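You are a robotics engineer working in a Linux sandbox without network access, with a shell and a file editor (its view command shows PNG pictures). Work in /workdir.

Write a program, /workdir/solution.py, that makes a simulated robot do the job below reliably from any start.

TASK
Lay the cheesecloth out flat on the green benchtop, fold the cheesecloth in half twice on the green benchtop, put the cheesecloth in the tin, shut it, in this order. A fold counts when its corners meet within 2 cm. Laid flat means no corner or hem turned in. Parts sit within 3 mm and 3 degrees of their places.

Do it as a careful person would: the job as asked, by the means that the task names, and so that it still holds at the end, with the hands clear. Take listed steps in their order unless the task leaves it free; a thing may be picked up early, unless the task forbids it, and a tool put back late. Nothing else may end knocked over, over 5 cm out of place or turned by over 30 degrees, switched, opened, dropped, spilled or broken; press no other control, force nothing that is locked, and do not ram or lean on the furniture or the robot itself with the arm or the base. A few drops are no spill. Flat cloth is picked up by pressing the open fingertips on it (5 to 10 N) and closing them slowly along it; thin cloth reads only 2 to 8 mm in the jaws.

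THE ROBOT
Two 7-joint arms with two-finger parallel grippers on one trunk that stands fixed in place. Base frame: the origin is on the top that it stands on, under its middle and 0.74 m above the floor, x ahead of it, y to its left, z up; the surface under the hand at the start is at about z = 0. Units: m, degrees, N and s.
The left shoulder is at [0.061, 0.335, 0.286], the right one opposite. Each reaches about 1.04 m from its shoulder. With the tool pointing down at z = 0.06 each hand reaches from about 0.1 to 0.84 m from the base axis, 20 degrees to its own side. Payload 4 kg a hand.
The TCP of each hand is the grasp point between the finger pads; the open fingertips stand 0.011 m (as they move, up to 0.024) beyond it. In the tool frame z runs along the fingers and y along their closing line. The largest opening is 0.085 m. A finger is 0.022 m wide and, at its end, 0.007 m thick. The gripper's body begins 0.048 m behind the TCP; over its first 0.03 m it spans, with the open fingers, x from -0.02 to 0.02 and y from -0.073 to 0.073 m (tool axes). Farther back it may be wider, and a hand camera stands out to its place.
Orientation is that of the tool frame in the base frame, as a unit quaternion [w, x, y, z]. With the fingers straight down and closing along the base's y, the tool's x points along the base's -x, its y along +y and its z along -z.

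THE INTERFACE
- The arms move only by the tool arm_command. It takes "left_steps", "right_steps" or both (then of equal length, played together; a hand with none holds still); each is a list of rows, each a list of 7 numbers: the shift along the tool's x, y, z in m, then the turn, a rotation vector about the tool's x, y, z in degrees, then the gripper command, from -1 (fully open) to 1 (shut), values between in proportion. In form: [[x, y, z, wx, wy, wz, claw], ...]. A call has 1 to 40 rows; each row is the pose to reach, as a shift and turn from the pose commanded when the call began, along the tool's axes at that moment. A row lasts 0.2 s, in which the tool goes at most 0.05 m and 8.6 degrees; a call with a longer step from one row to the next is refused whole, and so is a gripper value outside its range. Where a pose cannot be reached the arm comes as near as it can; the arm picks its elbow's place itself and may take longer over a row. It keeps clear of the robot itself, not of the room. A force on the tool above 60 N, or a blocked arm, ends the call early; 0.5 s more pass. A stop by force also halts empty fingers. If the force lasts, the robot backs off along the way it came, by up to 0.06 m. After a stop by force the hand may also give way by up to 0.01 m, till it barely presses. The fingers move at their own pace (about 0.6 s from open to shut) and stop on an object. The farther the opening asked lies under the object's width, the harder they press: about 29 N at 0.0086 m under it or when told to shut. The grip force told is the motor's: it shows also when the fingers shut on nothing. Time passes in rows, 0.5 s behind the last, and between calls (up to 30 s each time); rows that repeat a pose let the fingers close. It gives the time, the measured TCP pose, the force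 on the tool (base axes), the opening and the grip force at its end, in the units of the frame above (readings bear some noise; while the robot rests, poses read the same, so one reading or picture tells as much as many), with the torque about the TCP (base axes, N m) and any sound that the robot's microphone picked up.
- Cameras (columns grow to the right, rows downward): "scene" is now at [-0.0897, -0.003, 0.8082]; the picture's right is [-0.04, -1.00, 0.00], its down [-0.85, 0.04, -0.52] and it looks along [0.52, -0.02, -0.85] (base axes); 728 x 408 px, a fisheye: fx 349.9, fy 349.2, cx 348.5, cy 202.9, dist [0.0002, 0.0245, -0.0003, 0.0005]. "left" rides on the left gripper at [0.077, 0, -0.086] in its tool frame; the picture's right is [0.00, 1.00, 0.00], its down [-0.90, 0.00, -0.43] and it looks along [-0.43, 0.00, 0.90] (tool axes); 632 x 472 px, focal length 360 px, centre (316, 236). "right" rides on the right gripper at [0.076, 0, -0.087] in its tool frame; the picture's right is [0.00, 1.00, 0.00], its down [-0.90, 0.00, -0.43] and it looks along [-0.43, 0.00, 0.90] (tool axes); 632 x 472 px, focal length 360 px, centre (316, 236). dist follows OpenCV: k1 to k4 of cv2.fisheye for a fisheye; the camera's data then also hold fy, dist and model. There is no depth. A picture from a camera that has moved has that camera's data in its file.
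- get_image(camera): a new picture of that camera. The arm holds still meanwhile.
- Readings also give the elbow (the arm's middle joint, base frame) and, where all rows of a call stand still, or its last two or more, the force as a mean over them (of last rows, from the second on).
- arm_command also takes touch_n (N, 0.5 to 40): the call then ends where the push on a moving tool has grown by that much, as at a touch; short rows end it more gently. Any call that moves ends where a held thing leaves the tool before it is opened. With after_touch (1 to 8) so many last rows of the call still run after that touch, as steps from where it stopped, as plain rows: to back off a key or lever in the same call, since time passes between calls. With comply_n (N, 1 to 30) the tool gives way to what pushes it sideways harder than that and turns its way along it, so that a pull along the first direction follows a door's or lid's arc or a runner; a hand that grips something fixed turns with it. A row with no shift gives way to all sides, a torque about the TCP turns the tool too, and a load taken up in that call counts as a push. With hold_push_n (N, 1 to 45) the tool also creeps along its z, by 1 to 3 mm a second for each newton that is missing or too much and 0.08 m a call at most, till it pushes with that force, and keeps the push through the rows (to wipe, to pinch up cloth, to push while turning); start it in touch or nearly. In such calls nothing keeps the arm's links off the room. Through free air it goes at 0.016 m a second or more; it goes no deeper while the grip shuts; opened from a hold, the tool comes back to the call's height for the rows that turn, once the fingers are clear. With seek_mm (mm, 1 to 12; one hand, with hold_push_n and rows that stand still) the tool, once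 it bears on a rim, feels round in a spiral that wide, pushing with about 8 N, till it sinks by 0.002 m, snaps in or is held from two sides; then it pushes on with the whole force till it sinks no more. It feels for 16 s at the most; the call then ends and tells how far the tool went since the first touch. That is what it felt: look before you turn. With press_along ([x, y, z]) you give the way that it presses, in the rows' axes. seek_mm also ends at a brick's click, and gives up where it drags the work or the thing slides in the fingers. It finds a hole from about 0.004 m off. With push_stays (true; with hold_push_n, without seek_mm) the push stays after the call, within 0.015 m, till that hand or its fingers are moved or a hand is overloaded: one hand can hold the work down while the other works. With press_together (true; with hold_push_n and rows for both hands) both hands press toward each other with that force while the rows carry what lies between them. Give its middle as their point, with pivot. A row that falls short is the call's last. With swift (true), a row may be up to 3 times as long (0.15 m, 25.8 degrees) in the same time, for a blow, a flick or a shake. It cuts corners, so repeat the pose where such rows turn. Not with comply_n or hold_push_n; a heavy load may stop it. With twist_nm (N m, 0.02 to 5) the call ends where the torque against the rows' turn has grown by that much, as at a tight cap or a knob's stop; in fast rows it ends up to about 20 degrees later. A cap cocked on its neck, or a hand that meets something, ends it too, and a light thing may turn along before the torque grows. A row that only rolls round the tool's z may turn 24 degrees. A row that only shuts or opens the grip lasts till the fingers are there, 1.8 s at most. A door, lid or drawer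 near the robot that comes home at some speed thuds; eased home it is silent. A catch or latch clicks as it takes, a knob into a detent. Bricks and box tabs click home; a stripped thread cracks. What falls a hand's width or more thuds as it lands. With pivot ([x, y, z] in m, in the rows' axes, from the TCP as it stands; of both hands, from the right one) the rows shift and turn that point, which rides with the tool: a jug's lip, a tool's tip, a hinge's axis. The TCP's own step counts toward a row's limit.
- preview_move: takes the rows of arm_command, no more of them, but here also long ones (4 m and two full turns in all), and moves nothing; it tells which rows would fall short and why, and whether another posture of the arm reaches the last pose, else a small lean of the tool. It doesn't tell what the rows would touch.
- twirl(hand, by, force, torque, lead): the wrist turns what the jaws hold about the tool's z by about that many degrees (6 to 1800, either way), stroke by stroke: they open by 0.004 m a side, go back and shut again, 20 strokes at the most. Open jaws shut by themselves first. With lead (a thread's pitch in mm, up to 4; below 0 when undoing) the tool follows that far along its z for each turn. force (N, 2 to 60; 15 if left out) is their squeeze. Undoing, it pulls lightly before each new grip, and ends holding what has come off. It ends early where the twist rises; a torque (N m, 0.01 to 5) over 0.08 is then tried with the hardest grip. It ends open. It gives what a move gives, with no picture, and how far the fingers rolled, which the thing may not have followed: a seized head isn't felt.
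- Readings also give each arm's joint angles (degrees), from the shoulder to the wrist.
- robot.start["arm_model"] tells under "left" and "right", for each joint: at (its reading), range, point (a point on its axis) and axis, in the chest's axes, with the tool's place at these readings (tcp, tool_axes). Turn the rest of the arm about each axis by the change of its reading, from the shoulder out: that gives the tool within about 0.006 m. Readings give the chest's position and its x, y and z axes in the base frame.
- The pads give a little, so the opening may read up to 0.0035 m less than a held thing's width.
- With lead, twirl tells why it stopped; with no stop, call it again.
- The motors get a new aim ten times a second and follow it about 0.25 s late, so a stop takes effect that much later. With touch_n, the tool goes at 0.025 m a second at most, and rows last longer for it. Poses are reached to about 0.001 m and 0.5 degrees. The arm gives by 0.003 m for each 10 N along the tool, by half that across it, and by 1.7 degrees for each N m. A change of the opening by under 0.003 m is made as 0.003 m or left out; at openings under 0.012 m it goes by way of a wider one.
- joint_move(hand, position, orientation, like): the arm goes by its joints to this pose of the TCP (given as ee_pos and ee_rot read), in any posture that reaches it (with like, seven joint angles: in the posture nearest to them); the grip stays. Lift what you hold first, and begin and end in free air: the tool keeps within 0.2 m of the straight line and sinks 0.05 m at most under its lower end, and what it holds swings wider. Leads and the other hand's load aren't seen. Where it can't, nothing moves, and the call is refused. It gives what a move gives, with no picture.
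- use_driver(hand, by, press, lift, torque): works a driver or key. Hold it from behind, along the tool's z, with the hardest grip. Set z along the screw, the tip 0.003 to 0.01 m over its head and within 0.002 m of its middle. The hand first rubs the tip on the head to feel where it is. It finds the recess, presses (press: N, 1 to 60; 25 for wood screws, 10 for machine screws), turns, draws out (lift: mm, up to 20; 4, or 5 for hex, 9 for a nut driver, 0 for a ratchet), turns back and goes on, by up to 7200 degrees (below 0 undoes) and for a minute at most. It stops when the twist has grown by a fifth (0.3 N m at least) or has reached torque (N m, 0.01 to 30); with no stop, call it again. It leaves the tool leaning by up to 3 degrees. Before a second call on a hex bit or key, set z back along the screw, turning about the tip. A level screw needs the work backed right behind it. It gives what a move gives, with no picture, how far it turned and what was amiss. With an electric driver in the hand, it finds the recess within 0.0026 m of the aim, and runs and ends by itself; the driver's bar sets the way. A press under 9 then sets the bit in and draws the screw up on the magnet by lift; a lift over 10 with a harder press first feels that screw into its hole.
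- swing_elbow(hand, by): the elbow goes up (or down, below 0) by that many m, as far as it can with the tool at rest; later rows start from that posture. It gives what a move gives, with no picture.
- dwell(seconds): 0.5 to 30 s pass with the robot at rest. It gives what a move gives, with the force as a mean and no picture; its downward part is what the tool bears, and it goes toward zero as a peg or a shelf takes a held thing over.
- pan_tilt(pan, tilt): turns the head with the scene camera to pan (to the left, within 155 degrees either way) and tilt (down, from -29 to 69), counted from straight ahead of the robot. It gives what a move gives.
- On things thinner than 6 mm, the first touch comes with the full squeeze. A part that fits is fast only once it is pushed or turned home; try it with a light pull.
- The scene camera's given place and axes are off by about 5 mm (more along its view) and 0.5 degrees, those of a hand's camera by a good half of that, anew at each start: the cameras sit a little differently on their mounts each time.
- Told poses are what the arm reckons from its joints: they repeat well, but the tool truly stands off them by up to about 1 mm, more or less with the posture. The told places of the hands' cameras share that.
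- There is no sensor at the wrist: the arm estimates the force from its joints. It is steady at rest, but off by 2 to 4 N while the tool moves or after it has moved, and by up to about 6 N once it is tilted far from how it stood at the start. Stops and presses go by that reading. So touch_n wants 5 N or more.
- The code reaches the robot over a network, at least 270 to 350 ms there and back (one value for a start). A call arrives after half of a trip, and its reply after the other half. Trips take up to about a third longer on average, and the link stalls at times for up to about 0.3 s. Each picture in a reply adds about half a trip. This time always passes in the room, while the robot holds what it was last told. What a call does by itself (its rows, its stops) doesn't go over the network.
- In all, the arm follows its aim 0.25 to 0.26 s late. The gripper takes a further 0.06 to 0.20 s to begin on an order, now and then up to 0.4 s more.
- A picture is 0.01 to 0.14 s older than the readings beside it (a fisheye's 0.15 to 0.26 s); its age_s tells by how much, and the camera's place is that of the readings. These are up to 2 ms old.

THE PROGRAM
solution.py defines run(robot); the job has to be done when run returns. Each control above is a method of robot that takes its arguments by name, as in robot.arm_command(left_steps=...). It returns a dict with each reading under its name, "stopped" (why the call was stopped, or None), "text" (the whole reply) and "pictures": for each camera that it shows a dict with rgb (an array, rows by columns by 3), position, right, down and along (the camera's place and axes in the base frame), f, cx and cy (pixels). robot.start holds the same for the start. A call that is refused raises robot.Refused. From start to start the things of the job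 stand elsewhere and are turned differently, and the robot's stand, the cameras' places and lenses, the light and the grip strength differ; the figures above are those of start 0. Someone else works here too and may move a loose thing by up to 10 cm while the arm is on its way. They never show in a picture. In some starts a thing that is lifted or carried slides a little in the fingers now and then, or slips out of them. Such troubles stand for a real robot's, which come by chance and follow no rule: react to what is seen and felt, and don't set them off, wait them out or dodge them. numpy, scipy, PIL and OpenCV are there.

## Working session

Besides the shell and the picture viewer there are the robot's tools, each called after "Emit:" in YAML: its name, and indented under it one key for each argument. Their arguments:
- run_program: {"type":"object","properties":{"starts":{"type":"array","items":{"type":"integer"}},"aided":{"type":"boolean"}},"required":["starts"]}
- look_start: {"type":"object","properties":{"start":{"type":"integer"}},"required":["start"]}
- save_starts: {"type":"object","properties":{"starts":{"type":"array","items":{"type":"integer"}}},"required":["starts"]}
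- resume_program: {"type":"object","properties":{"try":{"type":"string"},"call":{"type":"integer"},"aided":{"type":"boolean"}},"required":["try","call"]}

Start 0 reads:
t: 0.0
left_ee_pos: [0.5291, 0.4719, 0.2446]
left_ee_rot: [0.0, 0.0, 1.0, 0.0]
left_force: [0.0, 0.0, 0.0]
left_ft_torque: [0.0, 0.0, 0.0]
left_opening: 0.0852
left_grasp_force: 0.0
left_joint angles: [14.8, 34.2, 54.0, 83.5, -27.9, 76.4, -139.0]
left_elbow: [0.2949, 0.2761, 0.6311]
right_ee_pos: [0.3731, -0.047, 0.3339]
right_ee_rot: [0.0, 0.0, 1.0, 0.0]
right_force: [0.0, 0.0, 0.0]
right_ft_torque: [0.0, 0.0, 0.0]
right_opening: 0.0852
right_grasp_force: 0.1
right_joint angles: [34.0, 15.9, -10.8, 83.2, 3.0, 81.3, 135.2]
right_elbow: [0.1581, -0.2711, 0.6909]
chest position: [0.0, -0.0001, 0.2857]
chest axes: [[1.0, 0.0, 0.0], [0.0, 1.0, 0.0], [0.0, 0.0, 1.0]]
head pan, tilt: [-2.5, 58.4]
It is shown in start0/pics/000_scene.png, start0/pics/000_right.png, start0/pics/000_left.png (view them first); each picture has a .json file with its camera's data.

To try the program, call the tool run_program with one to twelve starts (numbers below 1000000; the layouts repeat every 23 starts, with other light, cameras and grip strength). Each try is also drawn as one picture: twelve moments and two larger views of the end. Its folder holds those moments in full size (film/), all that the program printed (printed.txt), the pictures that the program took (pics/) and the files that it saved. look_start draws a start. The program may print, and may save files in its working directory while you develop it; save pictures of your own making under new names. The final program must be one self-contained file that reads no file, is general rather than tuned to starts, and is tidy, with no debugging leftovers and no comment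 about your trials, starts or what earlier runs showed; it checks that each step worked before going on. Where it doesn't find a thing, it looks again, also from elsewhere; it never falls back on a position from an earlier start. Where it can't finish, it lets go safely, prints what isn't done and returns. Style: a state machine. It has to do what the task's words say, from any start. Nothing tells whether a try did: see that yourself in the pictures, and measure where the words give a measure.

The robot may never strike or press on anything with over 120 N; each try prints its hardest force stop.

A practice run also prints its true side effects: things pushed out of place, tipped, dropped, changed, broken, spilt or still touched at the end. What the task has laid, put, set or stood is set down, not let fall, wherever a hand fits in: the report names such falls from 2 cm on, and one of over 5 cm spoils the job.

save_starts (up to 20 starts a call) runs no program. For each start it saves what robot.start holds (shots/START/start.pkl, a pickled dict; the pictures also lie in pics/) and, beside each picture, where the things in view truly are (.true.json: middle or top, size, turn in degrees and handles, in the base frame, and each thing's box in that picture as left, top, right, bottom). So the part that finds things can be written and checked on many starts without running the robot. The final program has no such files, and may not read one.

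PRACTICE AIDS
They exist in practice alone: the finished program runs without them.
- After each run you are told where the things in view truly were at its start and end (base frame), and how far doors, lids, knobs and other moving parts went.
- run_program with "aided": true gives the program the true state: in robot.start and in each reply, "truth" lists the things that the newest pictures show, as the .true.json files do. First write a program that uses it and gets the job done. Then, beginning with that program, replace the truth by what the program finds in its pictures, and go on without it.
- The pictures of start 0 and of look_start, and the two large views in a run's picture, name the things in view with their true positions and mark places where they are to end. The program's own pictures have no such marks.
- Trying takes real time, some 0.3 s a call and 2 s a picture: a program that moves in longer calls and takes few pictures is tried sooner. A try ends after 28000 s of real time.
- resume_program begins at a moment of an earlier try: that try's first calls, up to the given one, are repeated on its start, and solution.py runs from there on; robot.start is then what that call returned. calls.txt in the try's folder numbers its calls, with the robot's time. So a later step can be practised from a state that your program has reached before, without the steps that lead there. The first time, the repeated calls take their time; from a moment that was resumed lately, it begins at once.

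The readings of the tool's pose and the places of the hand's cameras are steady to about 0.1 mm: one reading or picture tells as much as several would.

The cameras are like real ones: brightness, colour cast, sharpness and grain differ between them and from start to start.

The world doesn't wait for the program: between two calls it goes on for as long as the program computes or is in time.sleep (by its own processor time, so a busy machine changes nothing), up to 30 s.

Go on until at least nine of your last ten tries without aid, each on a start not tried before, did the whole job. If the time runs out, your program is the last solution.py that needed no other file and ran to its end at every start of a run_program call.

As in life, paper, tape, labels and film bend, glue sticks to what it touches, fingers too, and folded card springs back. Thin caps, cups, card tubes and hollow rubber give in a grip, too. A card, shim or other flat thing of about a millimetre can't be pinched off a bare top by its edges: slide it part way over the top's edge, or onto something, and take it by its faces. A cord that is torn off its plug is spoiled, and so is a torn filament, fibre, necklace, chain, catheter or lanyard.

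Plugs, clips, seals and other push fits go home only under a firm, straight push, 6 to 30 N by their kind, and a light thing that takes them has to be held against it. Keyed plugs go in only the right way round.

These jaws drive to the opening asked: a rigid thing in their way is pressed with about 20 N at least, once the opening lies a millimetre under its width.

```bash
cd /workdir; ls -laR . | head -50; cat start0/pics/*.json; nproc; free -g; python3 -c "import cv2, scipy, numpy; print(cv2.__version__, scipy.__version__, numpy.__version__)"; pip list 2>/dev/null
```

```text
.:
total 16
drwxr-xr-x  4 agent agent 4096 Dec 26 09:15 .
drwxr-xr-x 22 root  root  4096 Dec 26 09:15 ..
drwxr-xr-x  2 agent agent 4096 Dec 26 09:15 pics
drwxr-xr-x  3 agent agent 4096 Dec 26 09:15 start0

./pics:
total 8
drwxr-xr-x 2 agent agent 4096 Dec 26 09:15 .
drwxr-xr-x 4 agent agent 4096 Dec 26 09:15 ..

./start0:
total 12
drwxr-xr-x 3 agent agent 4096 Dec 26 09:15 .
drwxr-xr-x 4 agent agent 4096 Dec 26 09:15 ..
drwxr-xr-x 2 agent agent 4096 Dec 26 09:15 pics

./start0/pics:
total 1116
drwxr-xr-x 2 agent agent   4096 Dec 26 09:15 .
drwxr-xr-x 3 agent agent   4096 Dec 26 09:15 ..
-rw-r--r-- 1 agent agent    196 Jan  1  1970 000_left.json
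-rw-r--r-- 1 agent agent 370775 Jan  1  1970 000_left.png
-rw-r--r-- 1 agent agent    192 Jan  1  1970 000_right.json
-rw-r--r-- 1 agent agent 383818 Jan  1  1970 000_right.png
-rw-r--r-- 1 agent agent    276 Jan  1  1970 000_scene.json
-rw-r--r-- 1 agent agent 363014 Jan  1  1970 000_scene.png
{"position": [0.4525, 0.4718, 0.3314], "right": [0.0008, 1.0, -0.0006], "down": [0.9028, -0.0005, 0.4299], "along": [0.4299, -0.0009, -0.9028], "f": 359.8, "cx": 316.0, "cy": 236.0, "age_s": 0.12}{"position": [0.297, -0.048, 0.4198], "right": [0.0, 1.0, -0.0007], "down": [0.9029, 0.0002, 0.4297], "along": [0.4297, -0.0006, -0.9029], "f": 359.8, "cx": 316.0, "cy": 236.0, "age_s": 0.101}{"position": [-0.0897, -0.003, 0.8082], "right": [-0.0434, -0.9991, 0.0], "down": [-0.8505, 0.0369, -0.5246], "along": [0.5241, -0.0228, -0.8513], "f": 349.9, "cx": 348.5, "cy": 202.9, "fy": 349.2, "dist": [0.0002, 0.0245, -0.0003, 0.0005], "model": "fisheye", "age_s": 0.199}2
               total        used        free      shared  buff/cache   available
Mem:               3           0           3           0           0           3
Swap:              0           0           0
4.12.0 1.16.1 2.3.5
```

View /workdir/start0/pics/000_scene.png

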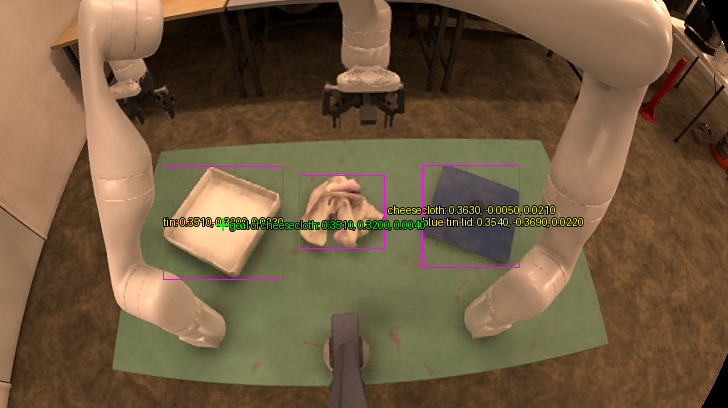

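View /workdir/start0/pics/000_right.png

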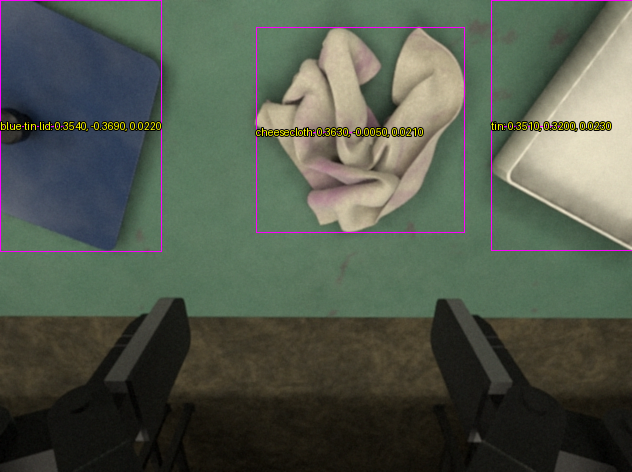

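View /workdir/start0/pics/000_left.png

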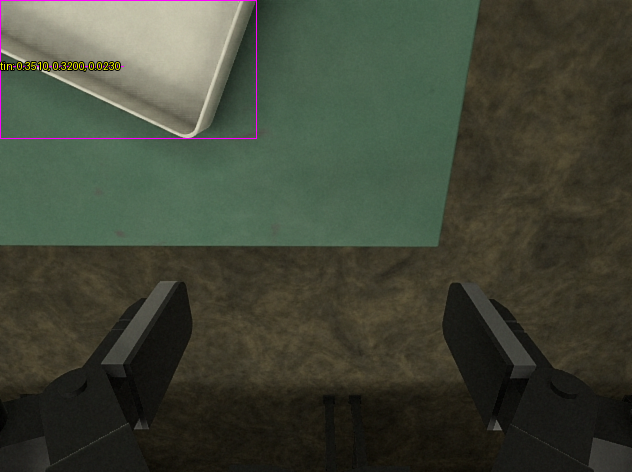

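Emit:
save_starts:
  starts: [0,1,2,3,4,5,6,7,8,9,10,11]

```text
shots/0: start.pkl, pics/000_scene.true.json, pics/000_right.true.json, pics/000_left.true.json
shots/1: start.pkl, pics/000_scene.true.json, pics/000_right.true.json, pics/000_left.true.json
shots/2: start.pkl, pics/000_scene.true.json, pics/000_right.true.json, pics/000_left.true.json
shots/3: start.pkl, pics/000_scene.true.json, pics/000_right.true.json, pics/000_left.true.json
shots/4: start.pkl, pics/000_scene.true.json, pics/000_right.true.json, pics/000_left.true.json
shots/5: start.pkl, pics/000_scene.true.json, pics/000_right.true.json, pics/000_left.true.json
shots/6: start.pkl, pics/000_scene.true.json, pics/000_right.true.json, pics/000_left.true.json
shots/7: start.pkl, pics/000_scene.true.json, pics/000_right.true.json, pics/000_left.true.json
shots/8: start.pkl, pics/000_scene.true.json, pics/000_right.true.json, pics/000_left.true.json
shots/9: start.pkl, pics/000_scene.true.json, pics/000_right.true.json, pics/000_left.true.json
shots/10: start.pkl, pics/000_scene.true.json, pics/000_right.true.json, pics/000_left.true.json
shots/11: start.pkl, pics/000_scene.true.json, pics/000_right.true.json, pics/000_left.true.json
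```

```bash
cd /workdir; ls -R shots/0; cat shots/0/pics/000_scene.true.json; echo; python3 -c "
import pickle, pprint
s=pickle.load(open('shots/0/start.pkl','rb'))
for k,v in s.items():
    if k=='pictures':
        for c,p in v.items(): print(c,{a:(b if a!='rgb' else b.shape) for a,b in p.items()})
    else: print(k,v)
"
for i in $(seq 0 11); do echo $i; python3 -c "
import json
d=json.load(open('shots/$i/pics/000_scene.true.json'))
print(json.dumps(d))
"; done
python3 -c "
import cv2,numpy as np
ims=[cv2.imread(f'shots/{i}/pics/000_scene.png') for i in range(12)]
print([i.shape for i in ims])
ims=[cv2.resize(i,(728,408)) for i in ims]
cv2.imwrite('/tmp/m.png',np.vstack([np.hstack(ims[r*3:r*3+3]) for r in range(4)]))
"; which gcc g++ cc clang; python3 --version; python3 -c "import numba" ; python3 -c "import torch"; python3 -c "import mujoco"; python3 -c "import matplotlib"; python3 -c "import sklearn"
```

```text
shots/0:
pics
start.pkl

shots/0/pics:
000_left.json
000_left.png
000_left.true.json
000_right.json
000_right.png
000_right.true.json
000_scene.json
000_scene.png
000_scene.true.json
{"time_s": 0.0, "things": [{"name": "cheesecloth", "centre": [0.363, -0.005, 0.021], "corners": [[0.48, -0.039, 0.001], [0.323, 0.11, 0.015], [0.263, 0.051, 0.03], [0.35, -0.111, 0.014]], "top_z": 0.064, "own_corners": [[0.33, -0.099, 0.001], [0.294, 0.02, 0.001], [0.263, 0.051, 0.03], [0.48, -0.039, 0.001]], "lies_open": 0.25, "box": [299, 175, 384, 248]}, {"name": "green benchtop", "top": [0.28, -0.05, 0.0], "size": [1.28, 0.68], "yaw": -90.0}, {"name": "cloth tin", "top": [0.351, 0.32, 0.004], "size": [0.238, 0.238], "yaw": 64.0}, {"name": "tin", "centre": [0.351, 0.32, 0.023], "size": [0.244, 0.244, 0.045], "yaw": 64.0, "tilt": 0, "foot_top_z": [0.0, 0.045], "box": [163, 166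, 283, 279]}, {"name": "blue tin lid", "centre": [0.354, -0.369, 0.022], "size": [0.248, 0.248, 0.043], "yaw": -25.0, "tilt": 0, "foot_top_z": [0.0, 0.043], "box": [422, 165, 519, 267]}]}
stopped None
text t: 0.0
left_ee_pos: [0.5291, 0.4719, 0.2446]
left_ee_rot: [0.0, 0.0, 1.0, 0.0]
left_force: [0.0, 0.0, 0.0]
left_ft_torque: [0.0, 0.0, 0.0]
left_opening: 0.0852
left_grasp_force: 0.0
left_joint angles: [14.8, 34.2, 54.0, 83.5, -27.9, 76.4, -139.0]
left_elbow: [0.2949, 0.2761, 0.6311]
right_ee_pos: [0.3731, -0.047, 0.3339]
right_ee_rot: [0.0, 0.0, 1.0, 0.0]
right_force: [0.0, 0.0, 0.0]
right_ft_torque: [0.0, 0.0, 0.0]
right_opening: 0.0852
right_grasp_force: 0.1
right_joint angles: [34.0, 15.9, -10.8, 83.2, 3.0, 81.3, 135.2]
right_elbow: [0.1581, -0.2711, 0.6909]
chest position: [0.0, -0.0001, 0.2857]
chest axes: [[1.0, 0.0, 0.0], [0.0, 1.0, 0.0], [0.0, 0.0, 1.0]]
head pan, tilt: [-2.5, 58.4]
t 0.0
left_ee_pos [0.5291, 0.4719, 0.2446]
left_ee_rot [0.0, 0.0, 1.0, 0.0]
left_force [0.0, 0.0, 0.0]
left_ft_torque [0.0, 0.0, 0.0]
left_opening 0.0852
left_grasp_force 0.0
left_joint angles [14.8, 34.2, 54.0, 83.5, -27.9, 76.4, -139.0]
left_elbow [0.2949, 0.2761, 0.6311]
right_ee_pos [0.3731, -0.047, 0.3339]
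right_ee_rot [0.0, 0.0, 1.0, 0.0]
right_force [0.0, 0.0, 0.0]
right_ft_torque [0.0, 0.0, 0.0]
right_opening 0.0852
right_grasp_force 0.1
right_joint angles [34.0, 15.9, -10.8, 83.2, 3.0, 81.3, 135.2]
right_elbow [0.1581, -0.2711, 0.6909]
chest position [0.0, -0.0001, 0.2857]
chest axes [[1.0, 0.0, 0.0], [0.0, 1.0, 0.0], [0.0, 0.0, 1.0]]
head pan, tilt [-2.5, 58.4]
scene {'position': array([-0.0897, -0.003 ,  0.8082]), 'right': array([-0.0434, -0.9991,  0.    ]), 'down': array([-0.8505,  0.0369, -0.5246]), 'along': array([ 0.5241, -0.0228, -0.8513]), 'f': 349.9, 'cx': 348.5, 'cy': 202.9, 'fy': 349.2, 'dist': array([ 0.0002,  0.0245, -0.0003,  0.0005]), 'model': 'fisheye', 'age_s': 0.199, 'rgb': (408, 728, 3)}
right {'position': array([ 0.297 , -0.048 ,  0.4198]), 'right': array([ 0.e+00,  1.e+00, -7.e-04]), 'down': array([9.029e-01, 2.000e-04, 4.297e-01]), 'along': array([ 4.297e-01, -6.000e-04, -9.029e-01]), 'f': 359.8, 'cx': 316.0, 'cy': 236.0, 'age_s': 0.101, 'rgb': (472, 632, 3)}
left {'position': array([0.4525, 0.4718, 0.3314]), 'right': array([ 8.e-04,  1.e+00, -6.e-04]), 'down': array([ 9.028e-01, -5.000e-04,  4.299e-01]), 'along': array([ 4.299e-01, -9.000e-04, -9.028e-01]), 'f': 359.8, 'cx': 316.0, 'cy': 236.0, 'age_s': 0.12, 'rgb': (472, 632, 3)}
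arm_model {'left': {'at': [14.77, 34.24, 54.0, 83.45, -27.93, 76.43, -138.99], 'range': [[-175.0, 175.0], [-126.0, 126.0], [-175.0, 175.0], [2.0, 145.0], [-175.0, 175.0], [-117.0, 117.0], [-175.0, 175.0]], 'point': [[0.06, 0.33, -0.1283], [0.0614, 0.3352, 0.0], [0.1774, 0.3112, 0.174], [0.2951, 0.2763, 0.345], [0.4512, 0.4045, 0.2933], [0.529, 0.4719, 0.2684], [0.5292, 0.4718, 0.101]], 'axis': [[0.0, 0.0, -1.0], [0.2549, 0.967, 0.0], [0.544, -0.1434, 0.8267], [-0.4969, 0.7389, 0.4551], [0.7337, 0.6377, -0.2343], [-0.656, 0.7547, -0.0002], [0.0004, 0.0, -1.0]], 'slides': [False, False, False, False, False, False, False], 'tcp': [0.5292, 0.4718, -0.0411], 'tool_axes': [[-1.0, 0.0002, -0.0004], [0.0002, 1.0, 0.0], [0.0004, 0.0, -1.0]]}, 'right': {'at': [33.96, 15.87, -10.84, 83.16, 2.98, 81.26, 135.18], 'range': [[-175.0, 175.0], [-126.0, 126.0], [-175.0, 175.0], [2.0, 145.0], [-175.0, 175.0], [-117.0, 117.0], [-175.0, 175.0]], 'point': [[0.06, -0.33, -0.1283], [0.063, -0.3345, 0.0], [0.1143, -0.3076, 0.2024], [0.1575, -0.2709, 0.4051], [0.2991, -0.1211, 0.3737], [0.3732, -0.0471, 0.3576], [0.3731, -0.047, 0.1902]], 'axis': [[0.0, 0.0, 1.0], [-0.5587, 0.8294, 0.0], [-0.2268, -0.1528, -0.9619], [-0.6987, 0.7135, 0.0514], [-0.7007, -0.6971, 0.1521], [-0.7053, 0.7089, 0.0], [0.0001, 0.0001, 1.0]], 'slides': [False, False, False, False, False, False, False], 'tcp': [0.3731, -0.047, 0.0481], 'tool_axes': [[-1.0, -0.0006, 0.0001], [-0.0006, 1.0, -0.0001], [-0.0001, -0.0001, -1.0]]}}
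0
{"time_s": 0.0, "things": [{"name": "cheesecloth", "centre": [0.363, -0.005, 0.021], "corners": [[0.48, -0.039, 0.001], [0.323, 0.11, 0.015], [0.263, 0.051, 0.03], [0.35, -0.111, 0.014]], "top_z": 0.064, "own_corners": [[0.33, -0.099, 0.001], [0.294, 0.02, 0.001], [0.263, 0.051, 0.03], [0.48, -0.039, 0.001]], "lies_open": 0.25, "box": [299, 175, 384, 248]}, {"name": "green benchtop", "top": [0.28, -0.05, 0.0], "size": [1.28, 0.68], "yaw": -90.0}, {"name": "cloth tin", "top": [0.351, 0.32, 0.004], "size": [0.238, 0.238], "yaw": 64.0}, {"name": "tin", "centre": [0.351, 0.32, 0.023], "size": [0.244, 0.244, 0.045], "yaw": 64.0, "tilt": 0, "foot_top_z": [0.0, 0.045], "box": [163, 166, 283, 279]}, {"name": "blue tin lid", "centre": [0.354, -0.369, 0.022], "size": [0.248, 0.248, 0.043], "yaw": -25.0, "tilt": 0, "foot_top_z": [0.0, 0.043], "box": [422, 165, 519, 267]}]}
1
{"time_s": 0.0, "things": [{"name": "cheesecloth", "centre": [0.416, -0.023, 0.02], "corners": [[0.511, -0.107, 0.001], [0.498, 0.07, 0.022], [0.333, 0.059, 0.001], [0.346, -0.108, 0.014]], "top_z": 0.061, "own_corners": [[0.339, -0.086, 0.001], [0.355, 0.043, 0.001], [0.379, 0.076, 0.038], [0.511, -0.107, 0.001]], "lies_open": 0.27, "box": [285, 93, 366, 160]}, {"name": "green benchtop", "top": [0.28, -0.05, 0.0], "size": [1.28, 0.68], "yaw": -90.0}, {"name": "cloth tin", "top": [0.3, 0.342, 0.004], "size": [0.238, 0.238], "yaw": -75.0}, {"name": "tin", "centre": [0.3, 0.342, 0.023], "size": [0.244, 0.244, 0.045], "yaw": -75.0, "tilt": 0, "foot_top_z": [0.0, 0.045], "box": [146, 122, 253, 236]}, {"name": "blue tin lid", "centre": [0.43, -0.336, 0.022], "size": [0.248, 0.248, 0.043], "yaw": 11.0, "tilt": 0, "foot_top_z": [0.0, 0.043], "box": [386, 71, 496, 162]}]}
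2
{"time_s": 0.0, "things": [{"name": "cheesecloth", "centre": [0.336, 0.224, 0.02], "corners": [[0.405, 0.315, 0.017], [0.252, 0.3, 0.014], [0.265, 0.137, 0.006], [0.417, 0.129, 0.001]], "top_z": 0.06, "own_corners": [[0.254, 0.161, 0.001], [0.264, 0.288, 0.001], [0.283, 0.318, 0.037], [0.417, 0.129, 0.001]], "lies_open": 0.28, "box": [339, 109, 428, 183]}, {"name": "green benchtop", "top": [0.18, 0.25, 0.0], "size": [1.28, 0.68], "yaw": -90.0}, {"name": "cloth tin", "top": [0.262, 0.541, 0.004], "size": [0.238, 0.238], "yaw": -98.0}, {"name": "tin", "centre": [0.262, 0.541, 0.023], "size": [0.244, 0.244, 0.045], "yaw": -98.0, "tilt": 0, "foot_top_z": [0.0, 0.045], "box": [210, 59, 332, 146]}, {"name": "blue tin lid", "centre": [0.224, -0.03, 0.022], "size": [0.248, 0.248, 0.043], "yaw": 95.0, "tilt": 0, "foot_top_z": [0.0, 0.043], "box": [380, 169, 506, 298]}]}
3
{"time_s": 0.0, "things": [{"name": "cheesecloth", "centre": [0.419, 0.119, 0.02], "corners": [[0.542, 0.102, 0.014], [0.472, 0.219, 0.04], [0.312, 0.106, 0.014], [0.395, -0.003, 0.001]], "top_z": 0.066, "own_corners": [[0.321, 0.127, 0.001], [0.421, 0.192, 0.001], [0.472, 0.219, 0.04], [0.395, -0.003, 0.001]], "lies_open": 0.26, "box": [282, 91, 367, 165]}, {"name": "green benchtop", "top": [0.304, 0.191, 0.0], "size": [1.28, 0.68], "yaw": -135.0}, {"name": "cloth tin", "top": [0.625, 0.396, 0.004], "size": [0.238, 0.238], "yaw": -166.0}, {"name": "tin", "centre": [0.625, 0.396, 0.023], "size": [0.244, 0.244, 0.045], "yaw": -166.0, "tilt": 0, "foot_top_z": [0.0, 0.045], "box": [200, 31, 286, 109]}, {"name": "blue tin lid", "centre": [0.193, -0.098, 0.022], "size": [0.248, 0.248, 0.043], "yaw": 140.0, "tilt": 0, "foot_top_z": [0.0, 0.043], "box": [331, 150, 468, 283]}]}
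4
{"time_s": 0.0, "things": [{"name": "cheesecloth", "centre": [0.474, -0.049, 0.021], "corners": [[0.553, -0.136, 0.002], [0.541, 0.066, 0.014], [0.412, 0.079, 0.007], [0.427, -0.15, 0.01]], "top_z": 0.067, "own_corners": [[0.415, -0.137, 0.001], [0.412, -0.01, 0.001], [0.412, 0.079, 0.007], [0.553, -0.136, 0.002]], "lies_open": 0.29, "box": [245, 84, 335, 147]}, {"name": "green benchtop", "top": [0.28, -0.05, 0.0], "size": [1.28, 0.68], "yaw": -90.0}, {"name": "cloth tin", "top": [0.433, 0.358, 0.004], "size": [0.238, 0.238], "yaw": 179.0}, {"name": "tin", "centre": [0.433, 0.358, 0.023], "size": [0.244, 0.244, 0.045], "yaw": 179.0, "tilt": 0, "foot_top_z": [0.0, 0.045], "box": [115, 115, 206, 223]}, {"name": "blue tin lid", "centre": [0.324, -0.34, 0.022], "size": [0.248, 0.248, 0.043], "yaw": 112.0, "tilt": 0, "foot_top_z": [0.0, 0.043], "box": [350, 82, 474, 189]}]}
5
{"time_s": 0.0, "things": [{"name": "cheesecloth", "centre": [0.413, 0.042, 0.019], "corners": [[0.517, -0.047, 0.001], [0.495, 0.124, 0.009], [0.354, 0.133, 0.014], [0.367, -0.056, 0.004]], "top_z": 0.064, "own_corners": [[0.349, -0.036, 0.001], [0.357, 0.082, 0.001], [0.363, 0.103, 0.026], [0.517, -0.047, 0.001]], "lies_open": 0.27, "box": [228, 141, 312, 209]}, {"name": "green benchtop", "top": [0.23, 0.0, 0.0], "size": [1.28, 0.68], "yaw": -90.0}, {"name": "cloth tin", "top": [0.345, 0.309, 0.004], "size": [0.238, 0.238], "yaw": 10.0}, {"name": "tin", "centre": [0.345, 0.309, 0.023], "size": [0.244, 0.244, 0.045], "yaw": 10.0, "tilt": 0, "foot_top_z": [0.0, 0.045], "box": [133, 164, 237, 284]}, {"name": "blue tin lid", "centre": [0.323, -0.327, 0.022], "size": [0.248, 0.248, 0.043], "yaw": 78.0, "tilt": 0, "foot_top_z": [0.0, 0.043], "box": [364, 132, 464, 215]}]}
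6
{"time_s": 0.0, "things": [{"name": "cheesecloth", "centre": [0.412, -0.067, 0.022], "corners": [[0.54, -0.143, 0.002], [0.522, 0.009, 0.001], [0.364, 0.033, 0.038], [0.351, -0.152, 0.013]], "top_z": 0.069, "own_corners": [[0.345, -0.144, 0.001], [0.352, -0.025, 0.001], [0.364, 0.033, 0.038], [0.54, -0.143, 0.002]], "lies_open": 0.29, "box": [348, 96, 430, 169]}, {"name": "green benchtop", "top": [0.28, -0.05, 0.0], "size": [1.28, 0.68], "yaw": -90.0}, {"name": "cloth tin", "top": [0.417, 0.288, 0.004], "size": [0.238, 0.238], "yaw": 81.0}, {"name": "tin", "centre": [0.417, 0.288, 0.023], "size": [0.244, 0.244, 0.045], "yaw": 81.0, "tilt": 0, "foot_top_z": [0.0, 0.045], "box": [204, 74, 320, 174]}, {"name": "blue tin lid", "centre": [0.353, -0.403, 0.022], "size": [0.248, 0.248, 0.043], "yaw": -30.0, "tilt": 0, "foot_top_z": [0.0, 0.043], "box": [458, 116, 564, 230]}]}
7
{"time_s": 0.0, "things": [{"name": "cheesecloth", "centre": [0.356, -0.048, 0.021], "corners": [[0.451, 0.045, 0.017], [0.276, 0.01, 0.014], [0.262, -0.114, 0.012], [0.423, -0.158, 0.003]], "top_z": 0.067, "own_corners": [[0.264, -0.091, 0.001], [0.32, 0.015, 0.002], [0.35, 0.002, 0.007], [0.423, -0.158, 0.003]], "lies_open": 0.27, "box": [313, 169, 390, 240]}, {"name": "green benchtop", "top": [0.18, -0.05, 0.0], "size": [1.28, 0.68], "yaw": -90.0}, {"name": "cloth tin", "top": [0.307, 0.31, 0.004], "size": [0.238, 0.238], "yaw": 176.0}, {"name": "tin", "centre": [0.307, 0.31, 0.023], "size": [0.244, 0.244, 0.045], "yaw": 176.0, "tilt": 0, "foot_top_z": [0.0, 0.045], "box": [164, 185, 270, 278]}, {"name": "blue tin lid", "centre": [0.326, -0.388, 0.022], "size": [0.248, 0.248, 0.043], "yaw": -131.0, "tilt": 0, "foot_top_z": [0.0, 0.043], "box": [420, 160, 525, 271]}]}
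8
{"time_s": 0.0, "things": [{"name": "cheesecloth", "centre": [0.412, 0.101, 0.019], "corners": [[0.42, -0.017, 0.001], [0.539, 0.131, 0.017], [0.436, 0.22, 0.019], [0.303, 0.075, 0.012]], "top_z": 0.057, "own_corners": [[0.308, 0.094, 0.001], [0.407, 0.176, 0.001], [0.436, 0.22, 0.019], [0.42, -0.017, 0.001]], "lies_open": 0.28, "box": [196, 115, 282, 190]}, {"name": "green benchtop", "top": [0.304, 0.191, 0.0], "size": [1.28, 0.68], "yaw": -135.0}, {"name": "cloth tin", "top": [0.646, 0.325, 0.004], "size": [0.238, 0.238], "yaw": 158.0}, {"name": "tin", "centre": [0.646, 0.325, 0.023], "size": [0.244, 0.244, 0.045], "yaw": 158.0, "tilt": 0, "foot_top_z": [0.0, 0.045], "box": [111, 74, 205, 157]}, {"name": "blue tin lid", "centre": [0.222, -0.107, 0.022], "size": [0.248, 0.248, 0.043], "yaw": 41.0, "tilt": 0, "foot_top_z": [0.0, 0.043], "box": [271, 136, 402, 257]}]}
9
{"time_s": 0.0, "things": [{"name": "cheesecloth", "centre": [0.466, -0.089, 0.02], "corners": [[0.569, -0.019, 0.015], [0.452, 0.027, 0.012], [0.396, -0.172, 0.014], [0.544, -0.157, 0.001]], "top_z": 0.065, "own_corners": [[0.385, -0.145, 0.001], [0.417, -0.026, 0.001], [0.441, 0.015, 0.042], [0.51, -0.183, 0.001]], "lies_open": 0.24, "box": [330, 135, 406, 195]}, {"name": "green benchtop", "top": [0.28, -0.05, 0.0], "size": [1.28, 0.68], "yaw": -90.0}, {"name": "cloth tin", "top": [0.42, 0.331, 0.004], "size": [0.238, 0.238], "yaw": 64.0}, {"name": "tin", "centre": [0.42, 0.331, 0.023], "size": [0.244, 0.244, 0.045], "yaw": 64.0, "tilt": 0, "foot_top_z": [0.0, 0.045], "box": [168, 131, 283, 237]}, {"name": "blue tin lid", "centre": [0.35, -0.44, 0.022], "size": [0.248, 0.248, 0.043], "yaw": -51.0, "tilt": 0, "foot_top_z": [0.0, 0.043], "box": [441, 150, 539, 259]}]}
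10
{"time_s": 0.0, "things": [{"name": "cheesecloth", "centre": [0.435, 0.119, 0.02], "corners": [[0.467, 0.009, 0.001], [0.537, 0.177, 0.008], [0.424, 0.229, 0.001], [0.326, 0.099, 0.014]], "top_z": 0.063, "own_corners": [[0.332, 0.121, 0.001], [0.426, 0.202, 0.001], [0.478, 0.223, 0.049], [0.409, 0.016, 0.015]], "lies_open": 0.26, "box": [280, 86, 361, 154]}, {"name": "green benchtop", "top": [0.304, 0.191, 0.0], "size": [1.28, 0.68], "yaw": -135.0}, {"name": "cloth tin", "top": [0.648, 0.409, 0.004], "size": [0.238, 0.238], "yaw": 9.0}, {"name": "tin", "centre": [0.648, 0.409, 0.023], "size": [0.244, 0.244, 0.045], "yaw": 9.0, "tilt": 0, "foot_top_z": [0.0, 0.045], "box": [192, 23, 278, 97]}, {"name": "blue tin lid", "centre": [0.201, -0.156, 0.022], "size": [0.248, 0.248, 0.043], "yaw": -42.0, "tilt": 0, "foot_top_z": [0.0, 0.043], "box": [355, 143, 487, 274]}]}
11
{"time_s": 0.0, "things": [{"name": "cheesecloth", "centre": [0.429, 0.009, 0.021], "corners": [[0.504, -0.06, 0.017], [0.467, 0.117, 0.016], [0.333, 0.065, 0.016], [0.36, -0.075, 0.001]], "top_z": 0.059, "own_corners": [[0.347, -0.05, 0.001], [0.359, 0.076, 0.001], [0.39, 0.068, 0.042], [0.477, -0.09, 0.001]], "lies_open": 0.24, "box": [299, 192, 373, 259]}, {"name": "green benchtop", "top": [0.28, -0.05, 0.0], "size": [1.28, 0.68], "yaw": -90.0}, {"name": "cloth tin", "top": [0.39, 0.426, 0.004], "size": [0.238, 0.238], "yaw": 6.0}, {"name": "tin", "centre": [0.39, 0.426, 0.023], "size": [0.244, 0.244, 0.045], "yaw": 6.0, "tilt": 0, "foot_top_z": [0.0, 0.045], "box": [141, 194, 237, 287]}, {"name": "blue tin lid", "centre": [0.314, -0.289, 0.022], "size": [0.248, 0.248, 0.043], "yaw": -175.0, "tilt": 0, "foot_top_z": [0.0, 0.043], "box": [398, 216, 510, 311]}]}
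[(408, 728, 3), (408, 728, 3), (408, 728, 3), (408, 728, 3), (408, 728, 3), (408, 728, 3), (408, 728, 3), (408, 728, 3), (408, 728, 3), (408, 728, 3), (408, 728, 3), (408, 728, 3)]
Python 3.13.15which: no gcc in (/usr/local/sbin:/usr/local/bin:/usr/sbin:/usr/bin:/sbin:/bin)
which: no g++ in (/usr/local/sbin:/usr/local/bin:/usr/sbin:/usr/bin:/sbin:/bin)
which: no cc in (/usr/local/sbin:/usr/local/bin:/usr/sbin:/usr/bin:/sbin:/bin)
which: no clang in (/usr/local/sbin:/usr/local/bin:/usr/sbin:/usr/bin:/sbin:/bin)
Traceback (most recent call last):
  File "<string>", line 1, in <module>
    import numba
ModuleNotFoundError: No module named 'numba'
Traceback (most recent call last):
  File "<string>", line 1, in <module>
    import torch
ModuleNotFoundError: No module named 'torch'
Traceback (most recent call last):
  File "<string>", line 1, in <module>
    import matplotlib
ModuleNotFoundError: No module named 'matplotlib'
Traceback (most recent call last):
  File "<string>", line 1, in <module>
    import sklearn
ModuleNotFoundError: No module named 'sklearn'
```

View /tmp/m.png

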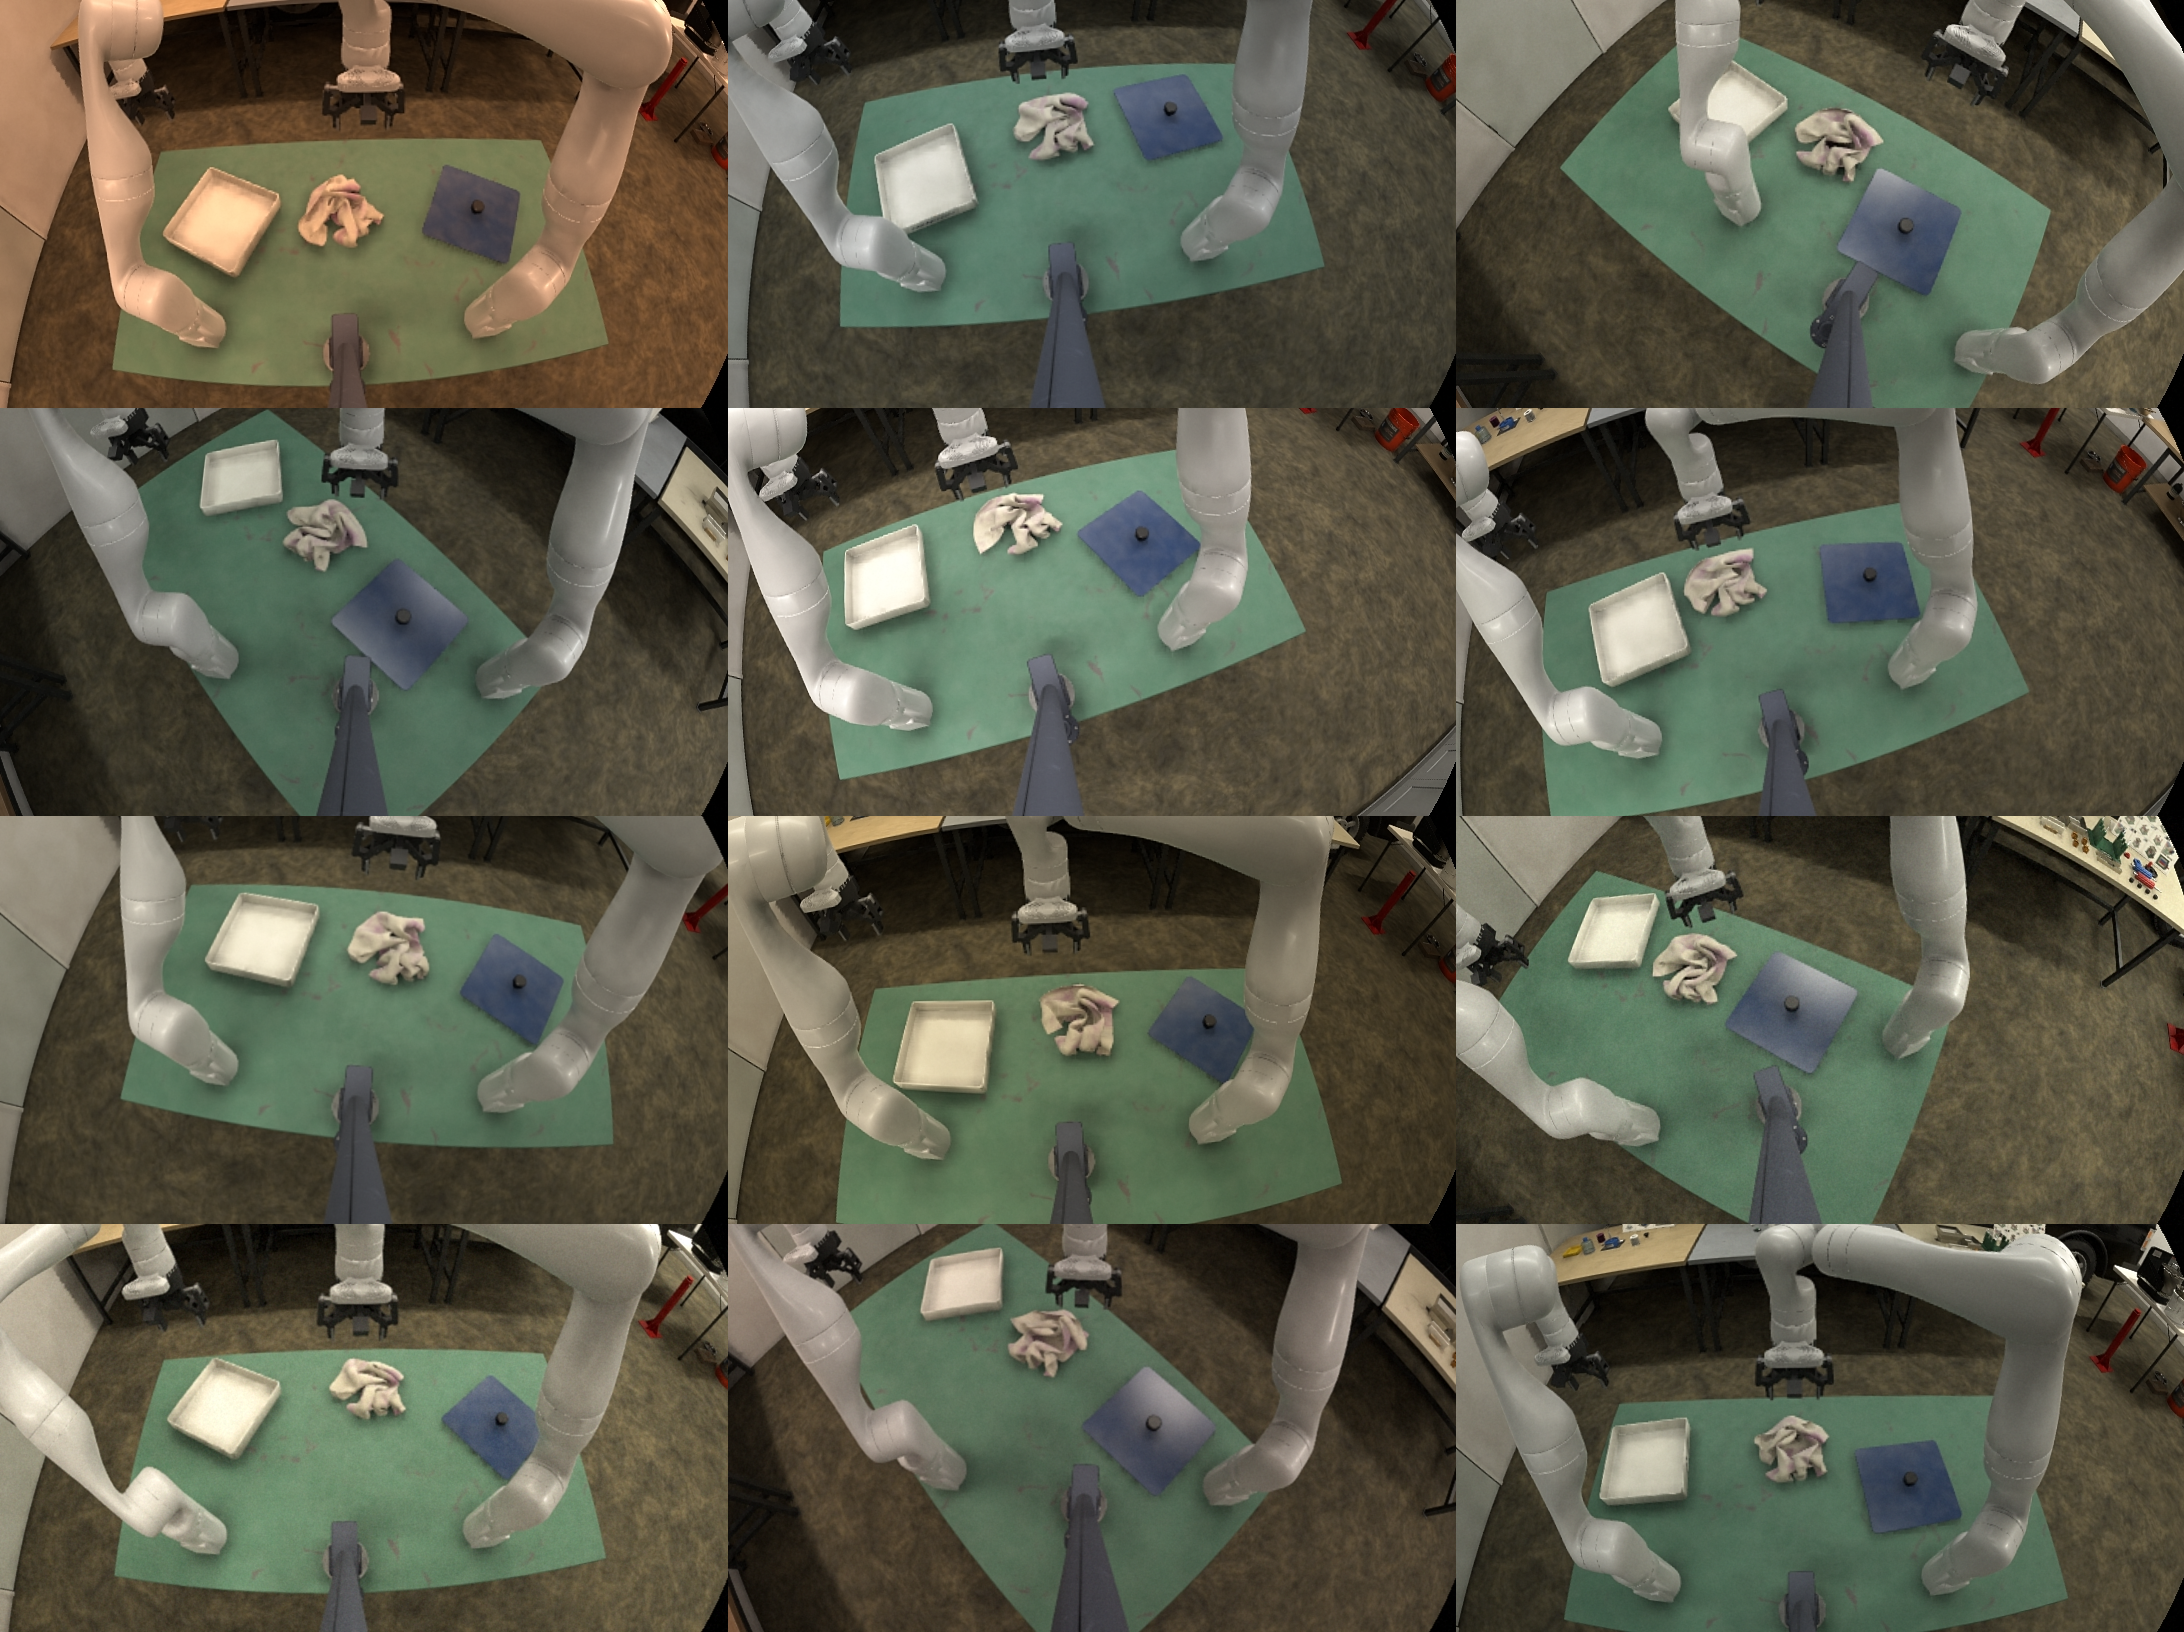

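Emit:
save_starts:
  starts: [12,13,14,15,16,17,18,19,20,21,22,23,24,25,46]

```text
shots/12: start.pkl, pics/000_scene.true.json, pics/000_right.true.json, pics/000_left.true.json
shots/13: start.pkl, pics/000_scene.true.json, pics/000_right.true.json, pics/000_left.true.json
shots/14: start.pkl, pics/000_scene.true.json, pics/000_right.true.json, pics/000_left.true.json
shots/15: start.pkl, pics/000_scene.true.json, pics/000_right.true.json, pics/000_left.true.json
shots/16: start.pkl, pics/000_scene.true.json, pics/000_right.true.json, pics/000_left.true.json
shots/17: start.pkl, pics/000_scene.true.json, pics/000_right.true.json, pics/000_left.true.json
shots/18: start.pkl, pics/000_scene.true.json, pics/000_right.true.json, pics/000_left.true.json
shots/19: start.pkl, pics/000_scene.true.json, pics/000_right.true.json, pics/000_left.true.json
shots/20: start.pkl, pics/000_scene.true.json, pics/000_right.true.json, pics/000_left.true.json
shots/21: start.pkl, pics/000_scene.true.json, pics/000_right.true.json, pics/000_left.true.json
shots/22: start.pkl, pics/000_scene.true.json, pics/000_right.true.json, pics/000_left.true.json
shots/23: start.pkl, pics/000_scene.true.json, pics/000_right.true.json, pics/000_left.true.json
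shots/24: start.pkl, pics/000_scene.true.json, pics/000_right.true.json, pics/000_left.true.json
shots/25: start.pkl, pics/000_scene.true.json, pics/000_right.true.json, pics/000_left.true.json
shots/46: start.pkl, pics/000_scene.true.json, pics/000_right.true.json, pics/000_left.true.json
```

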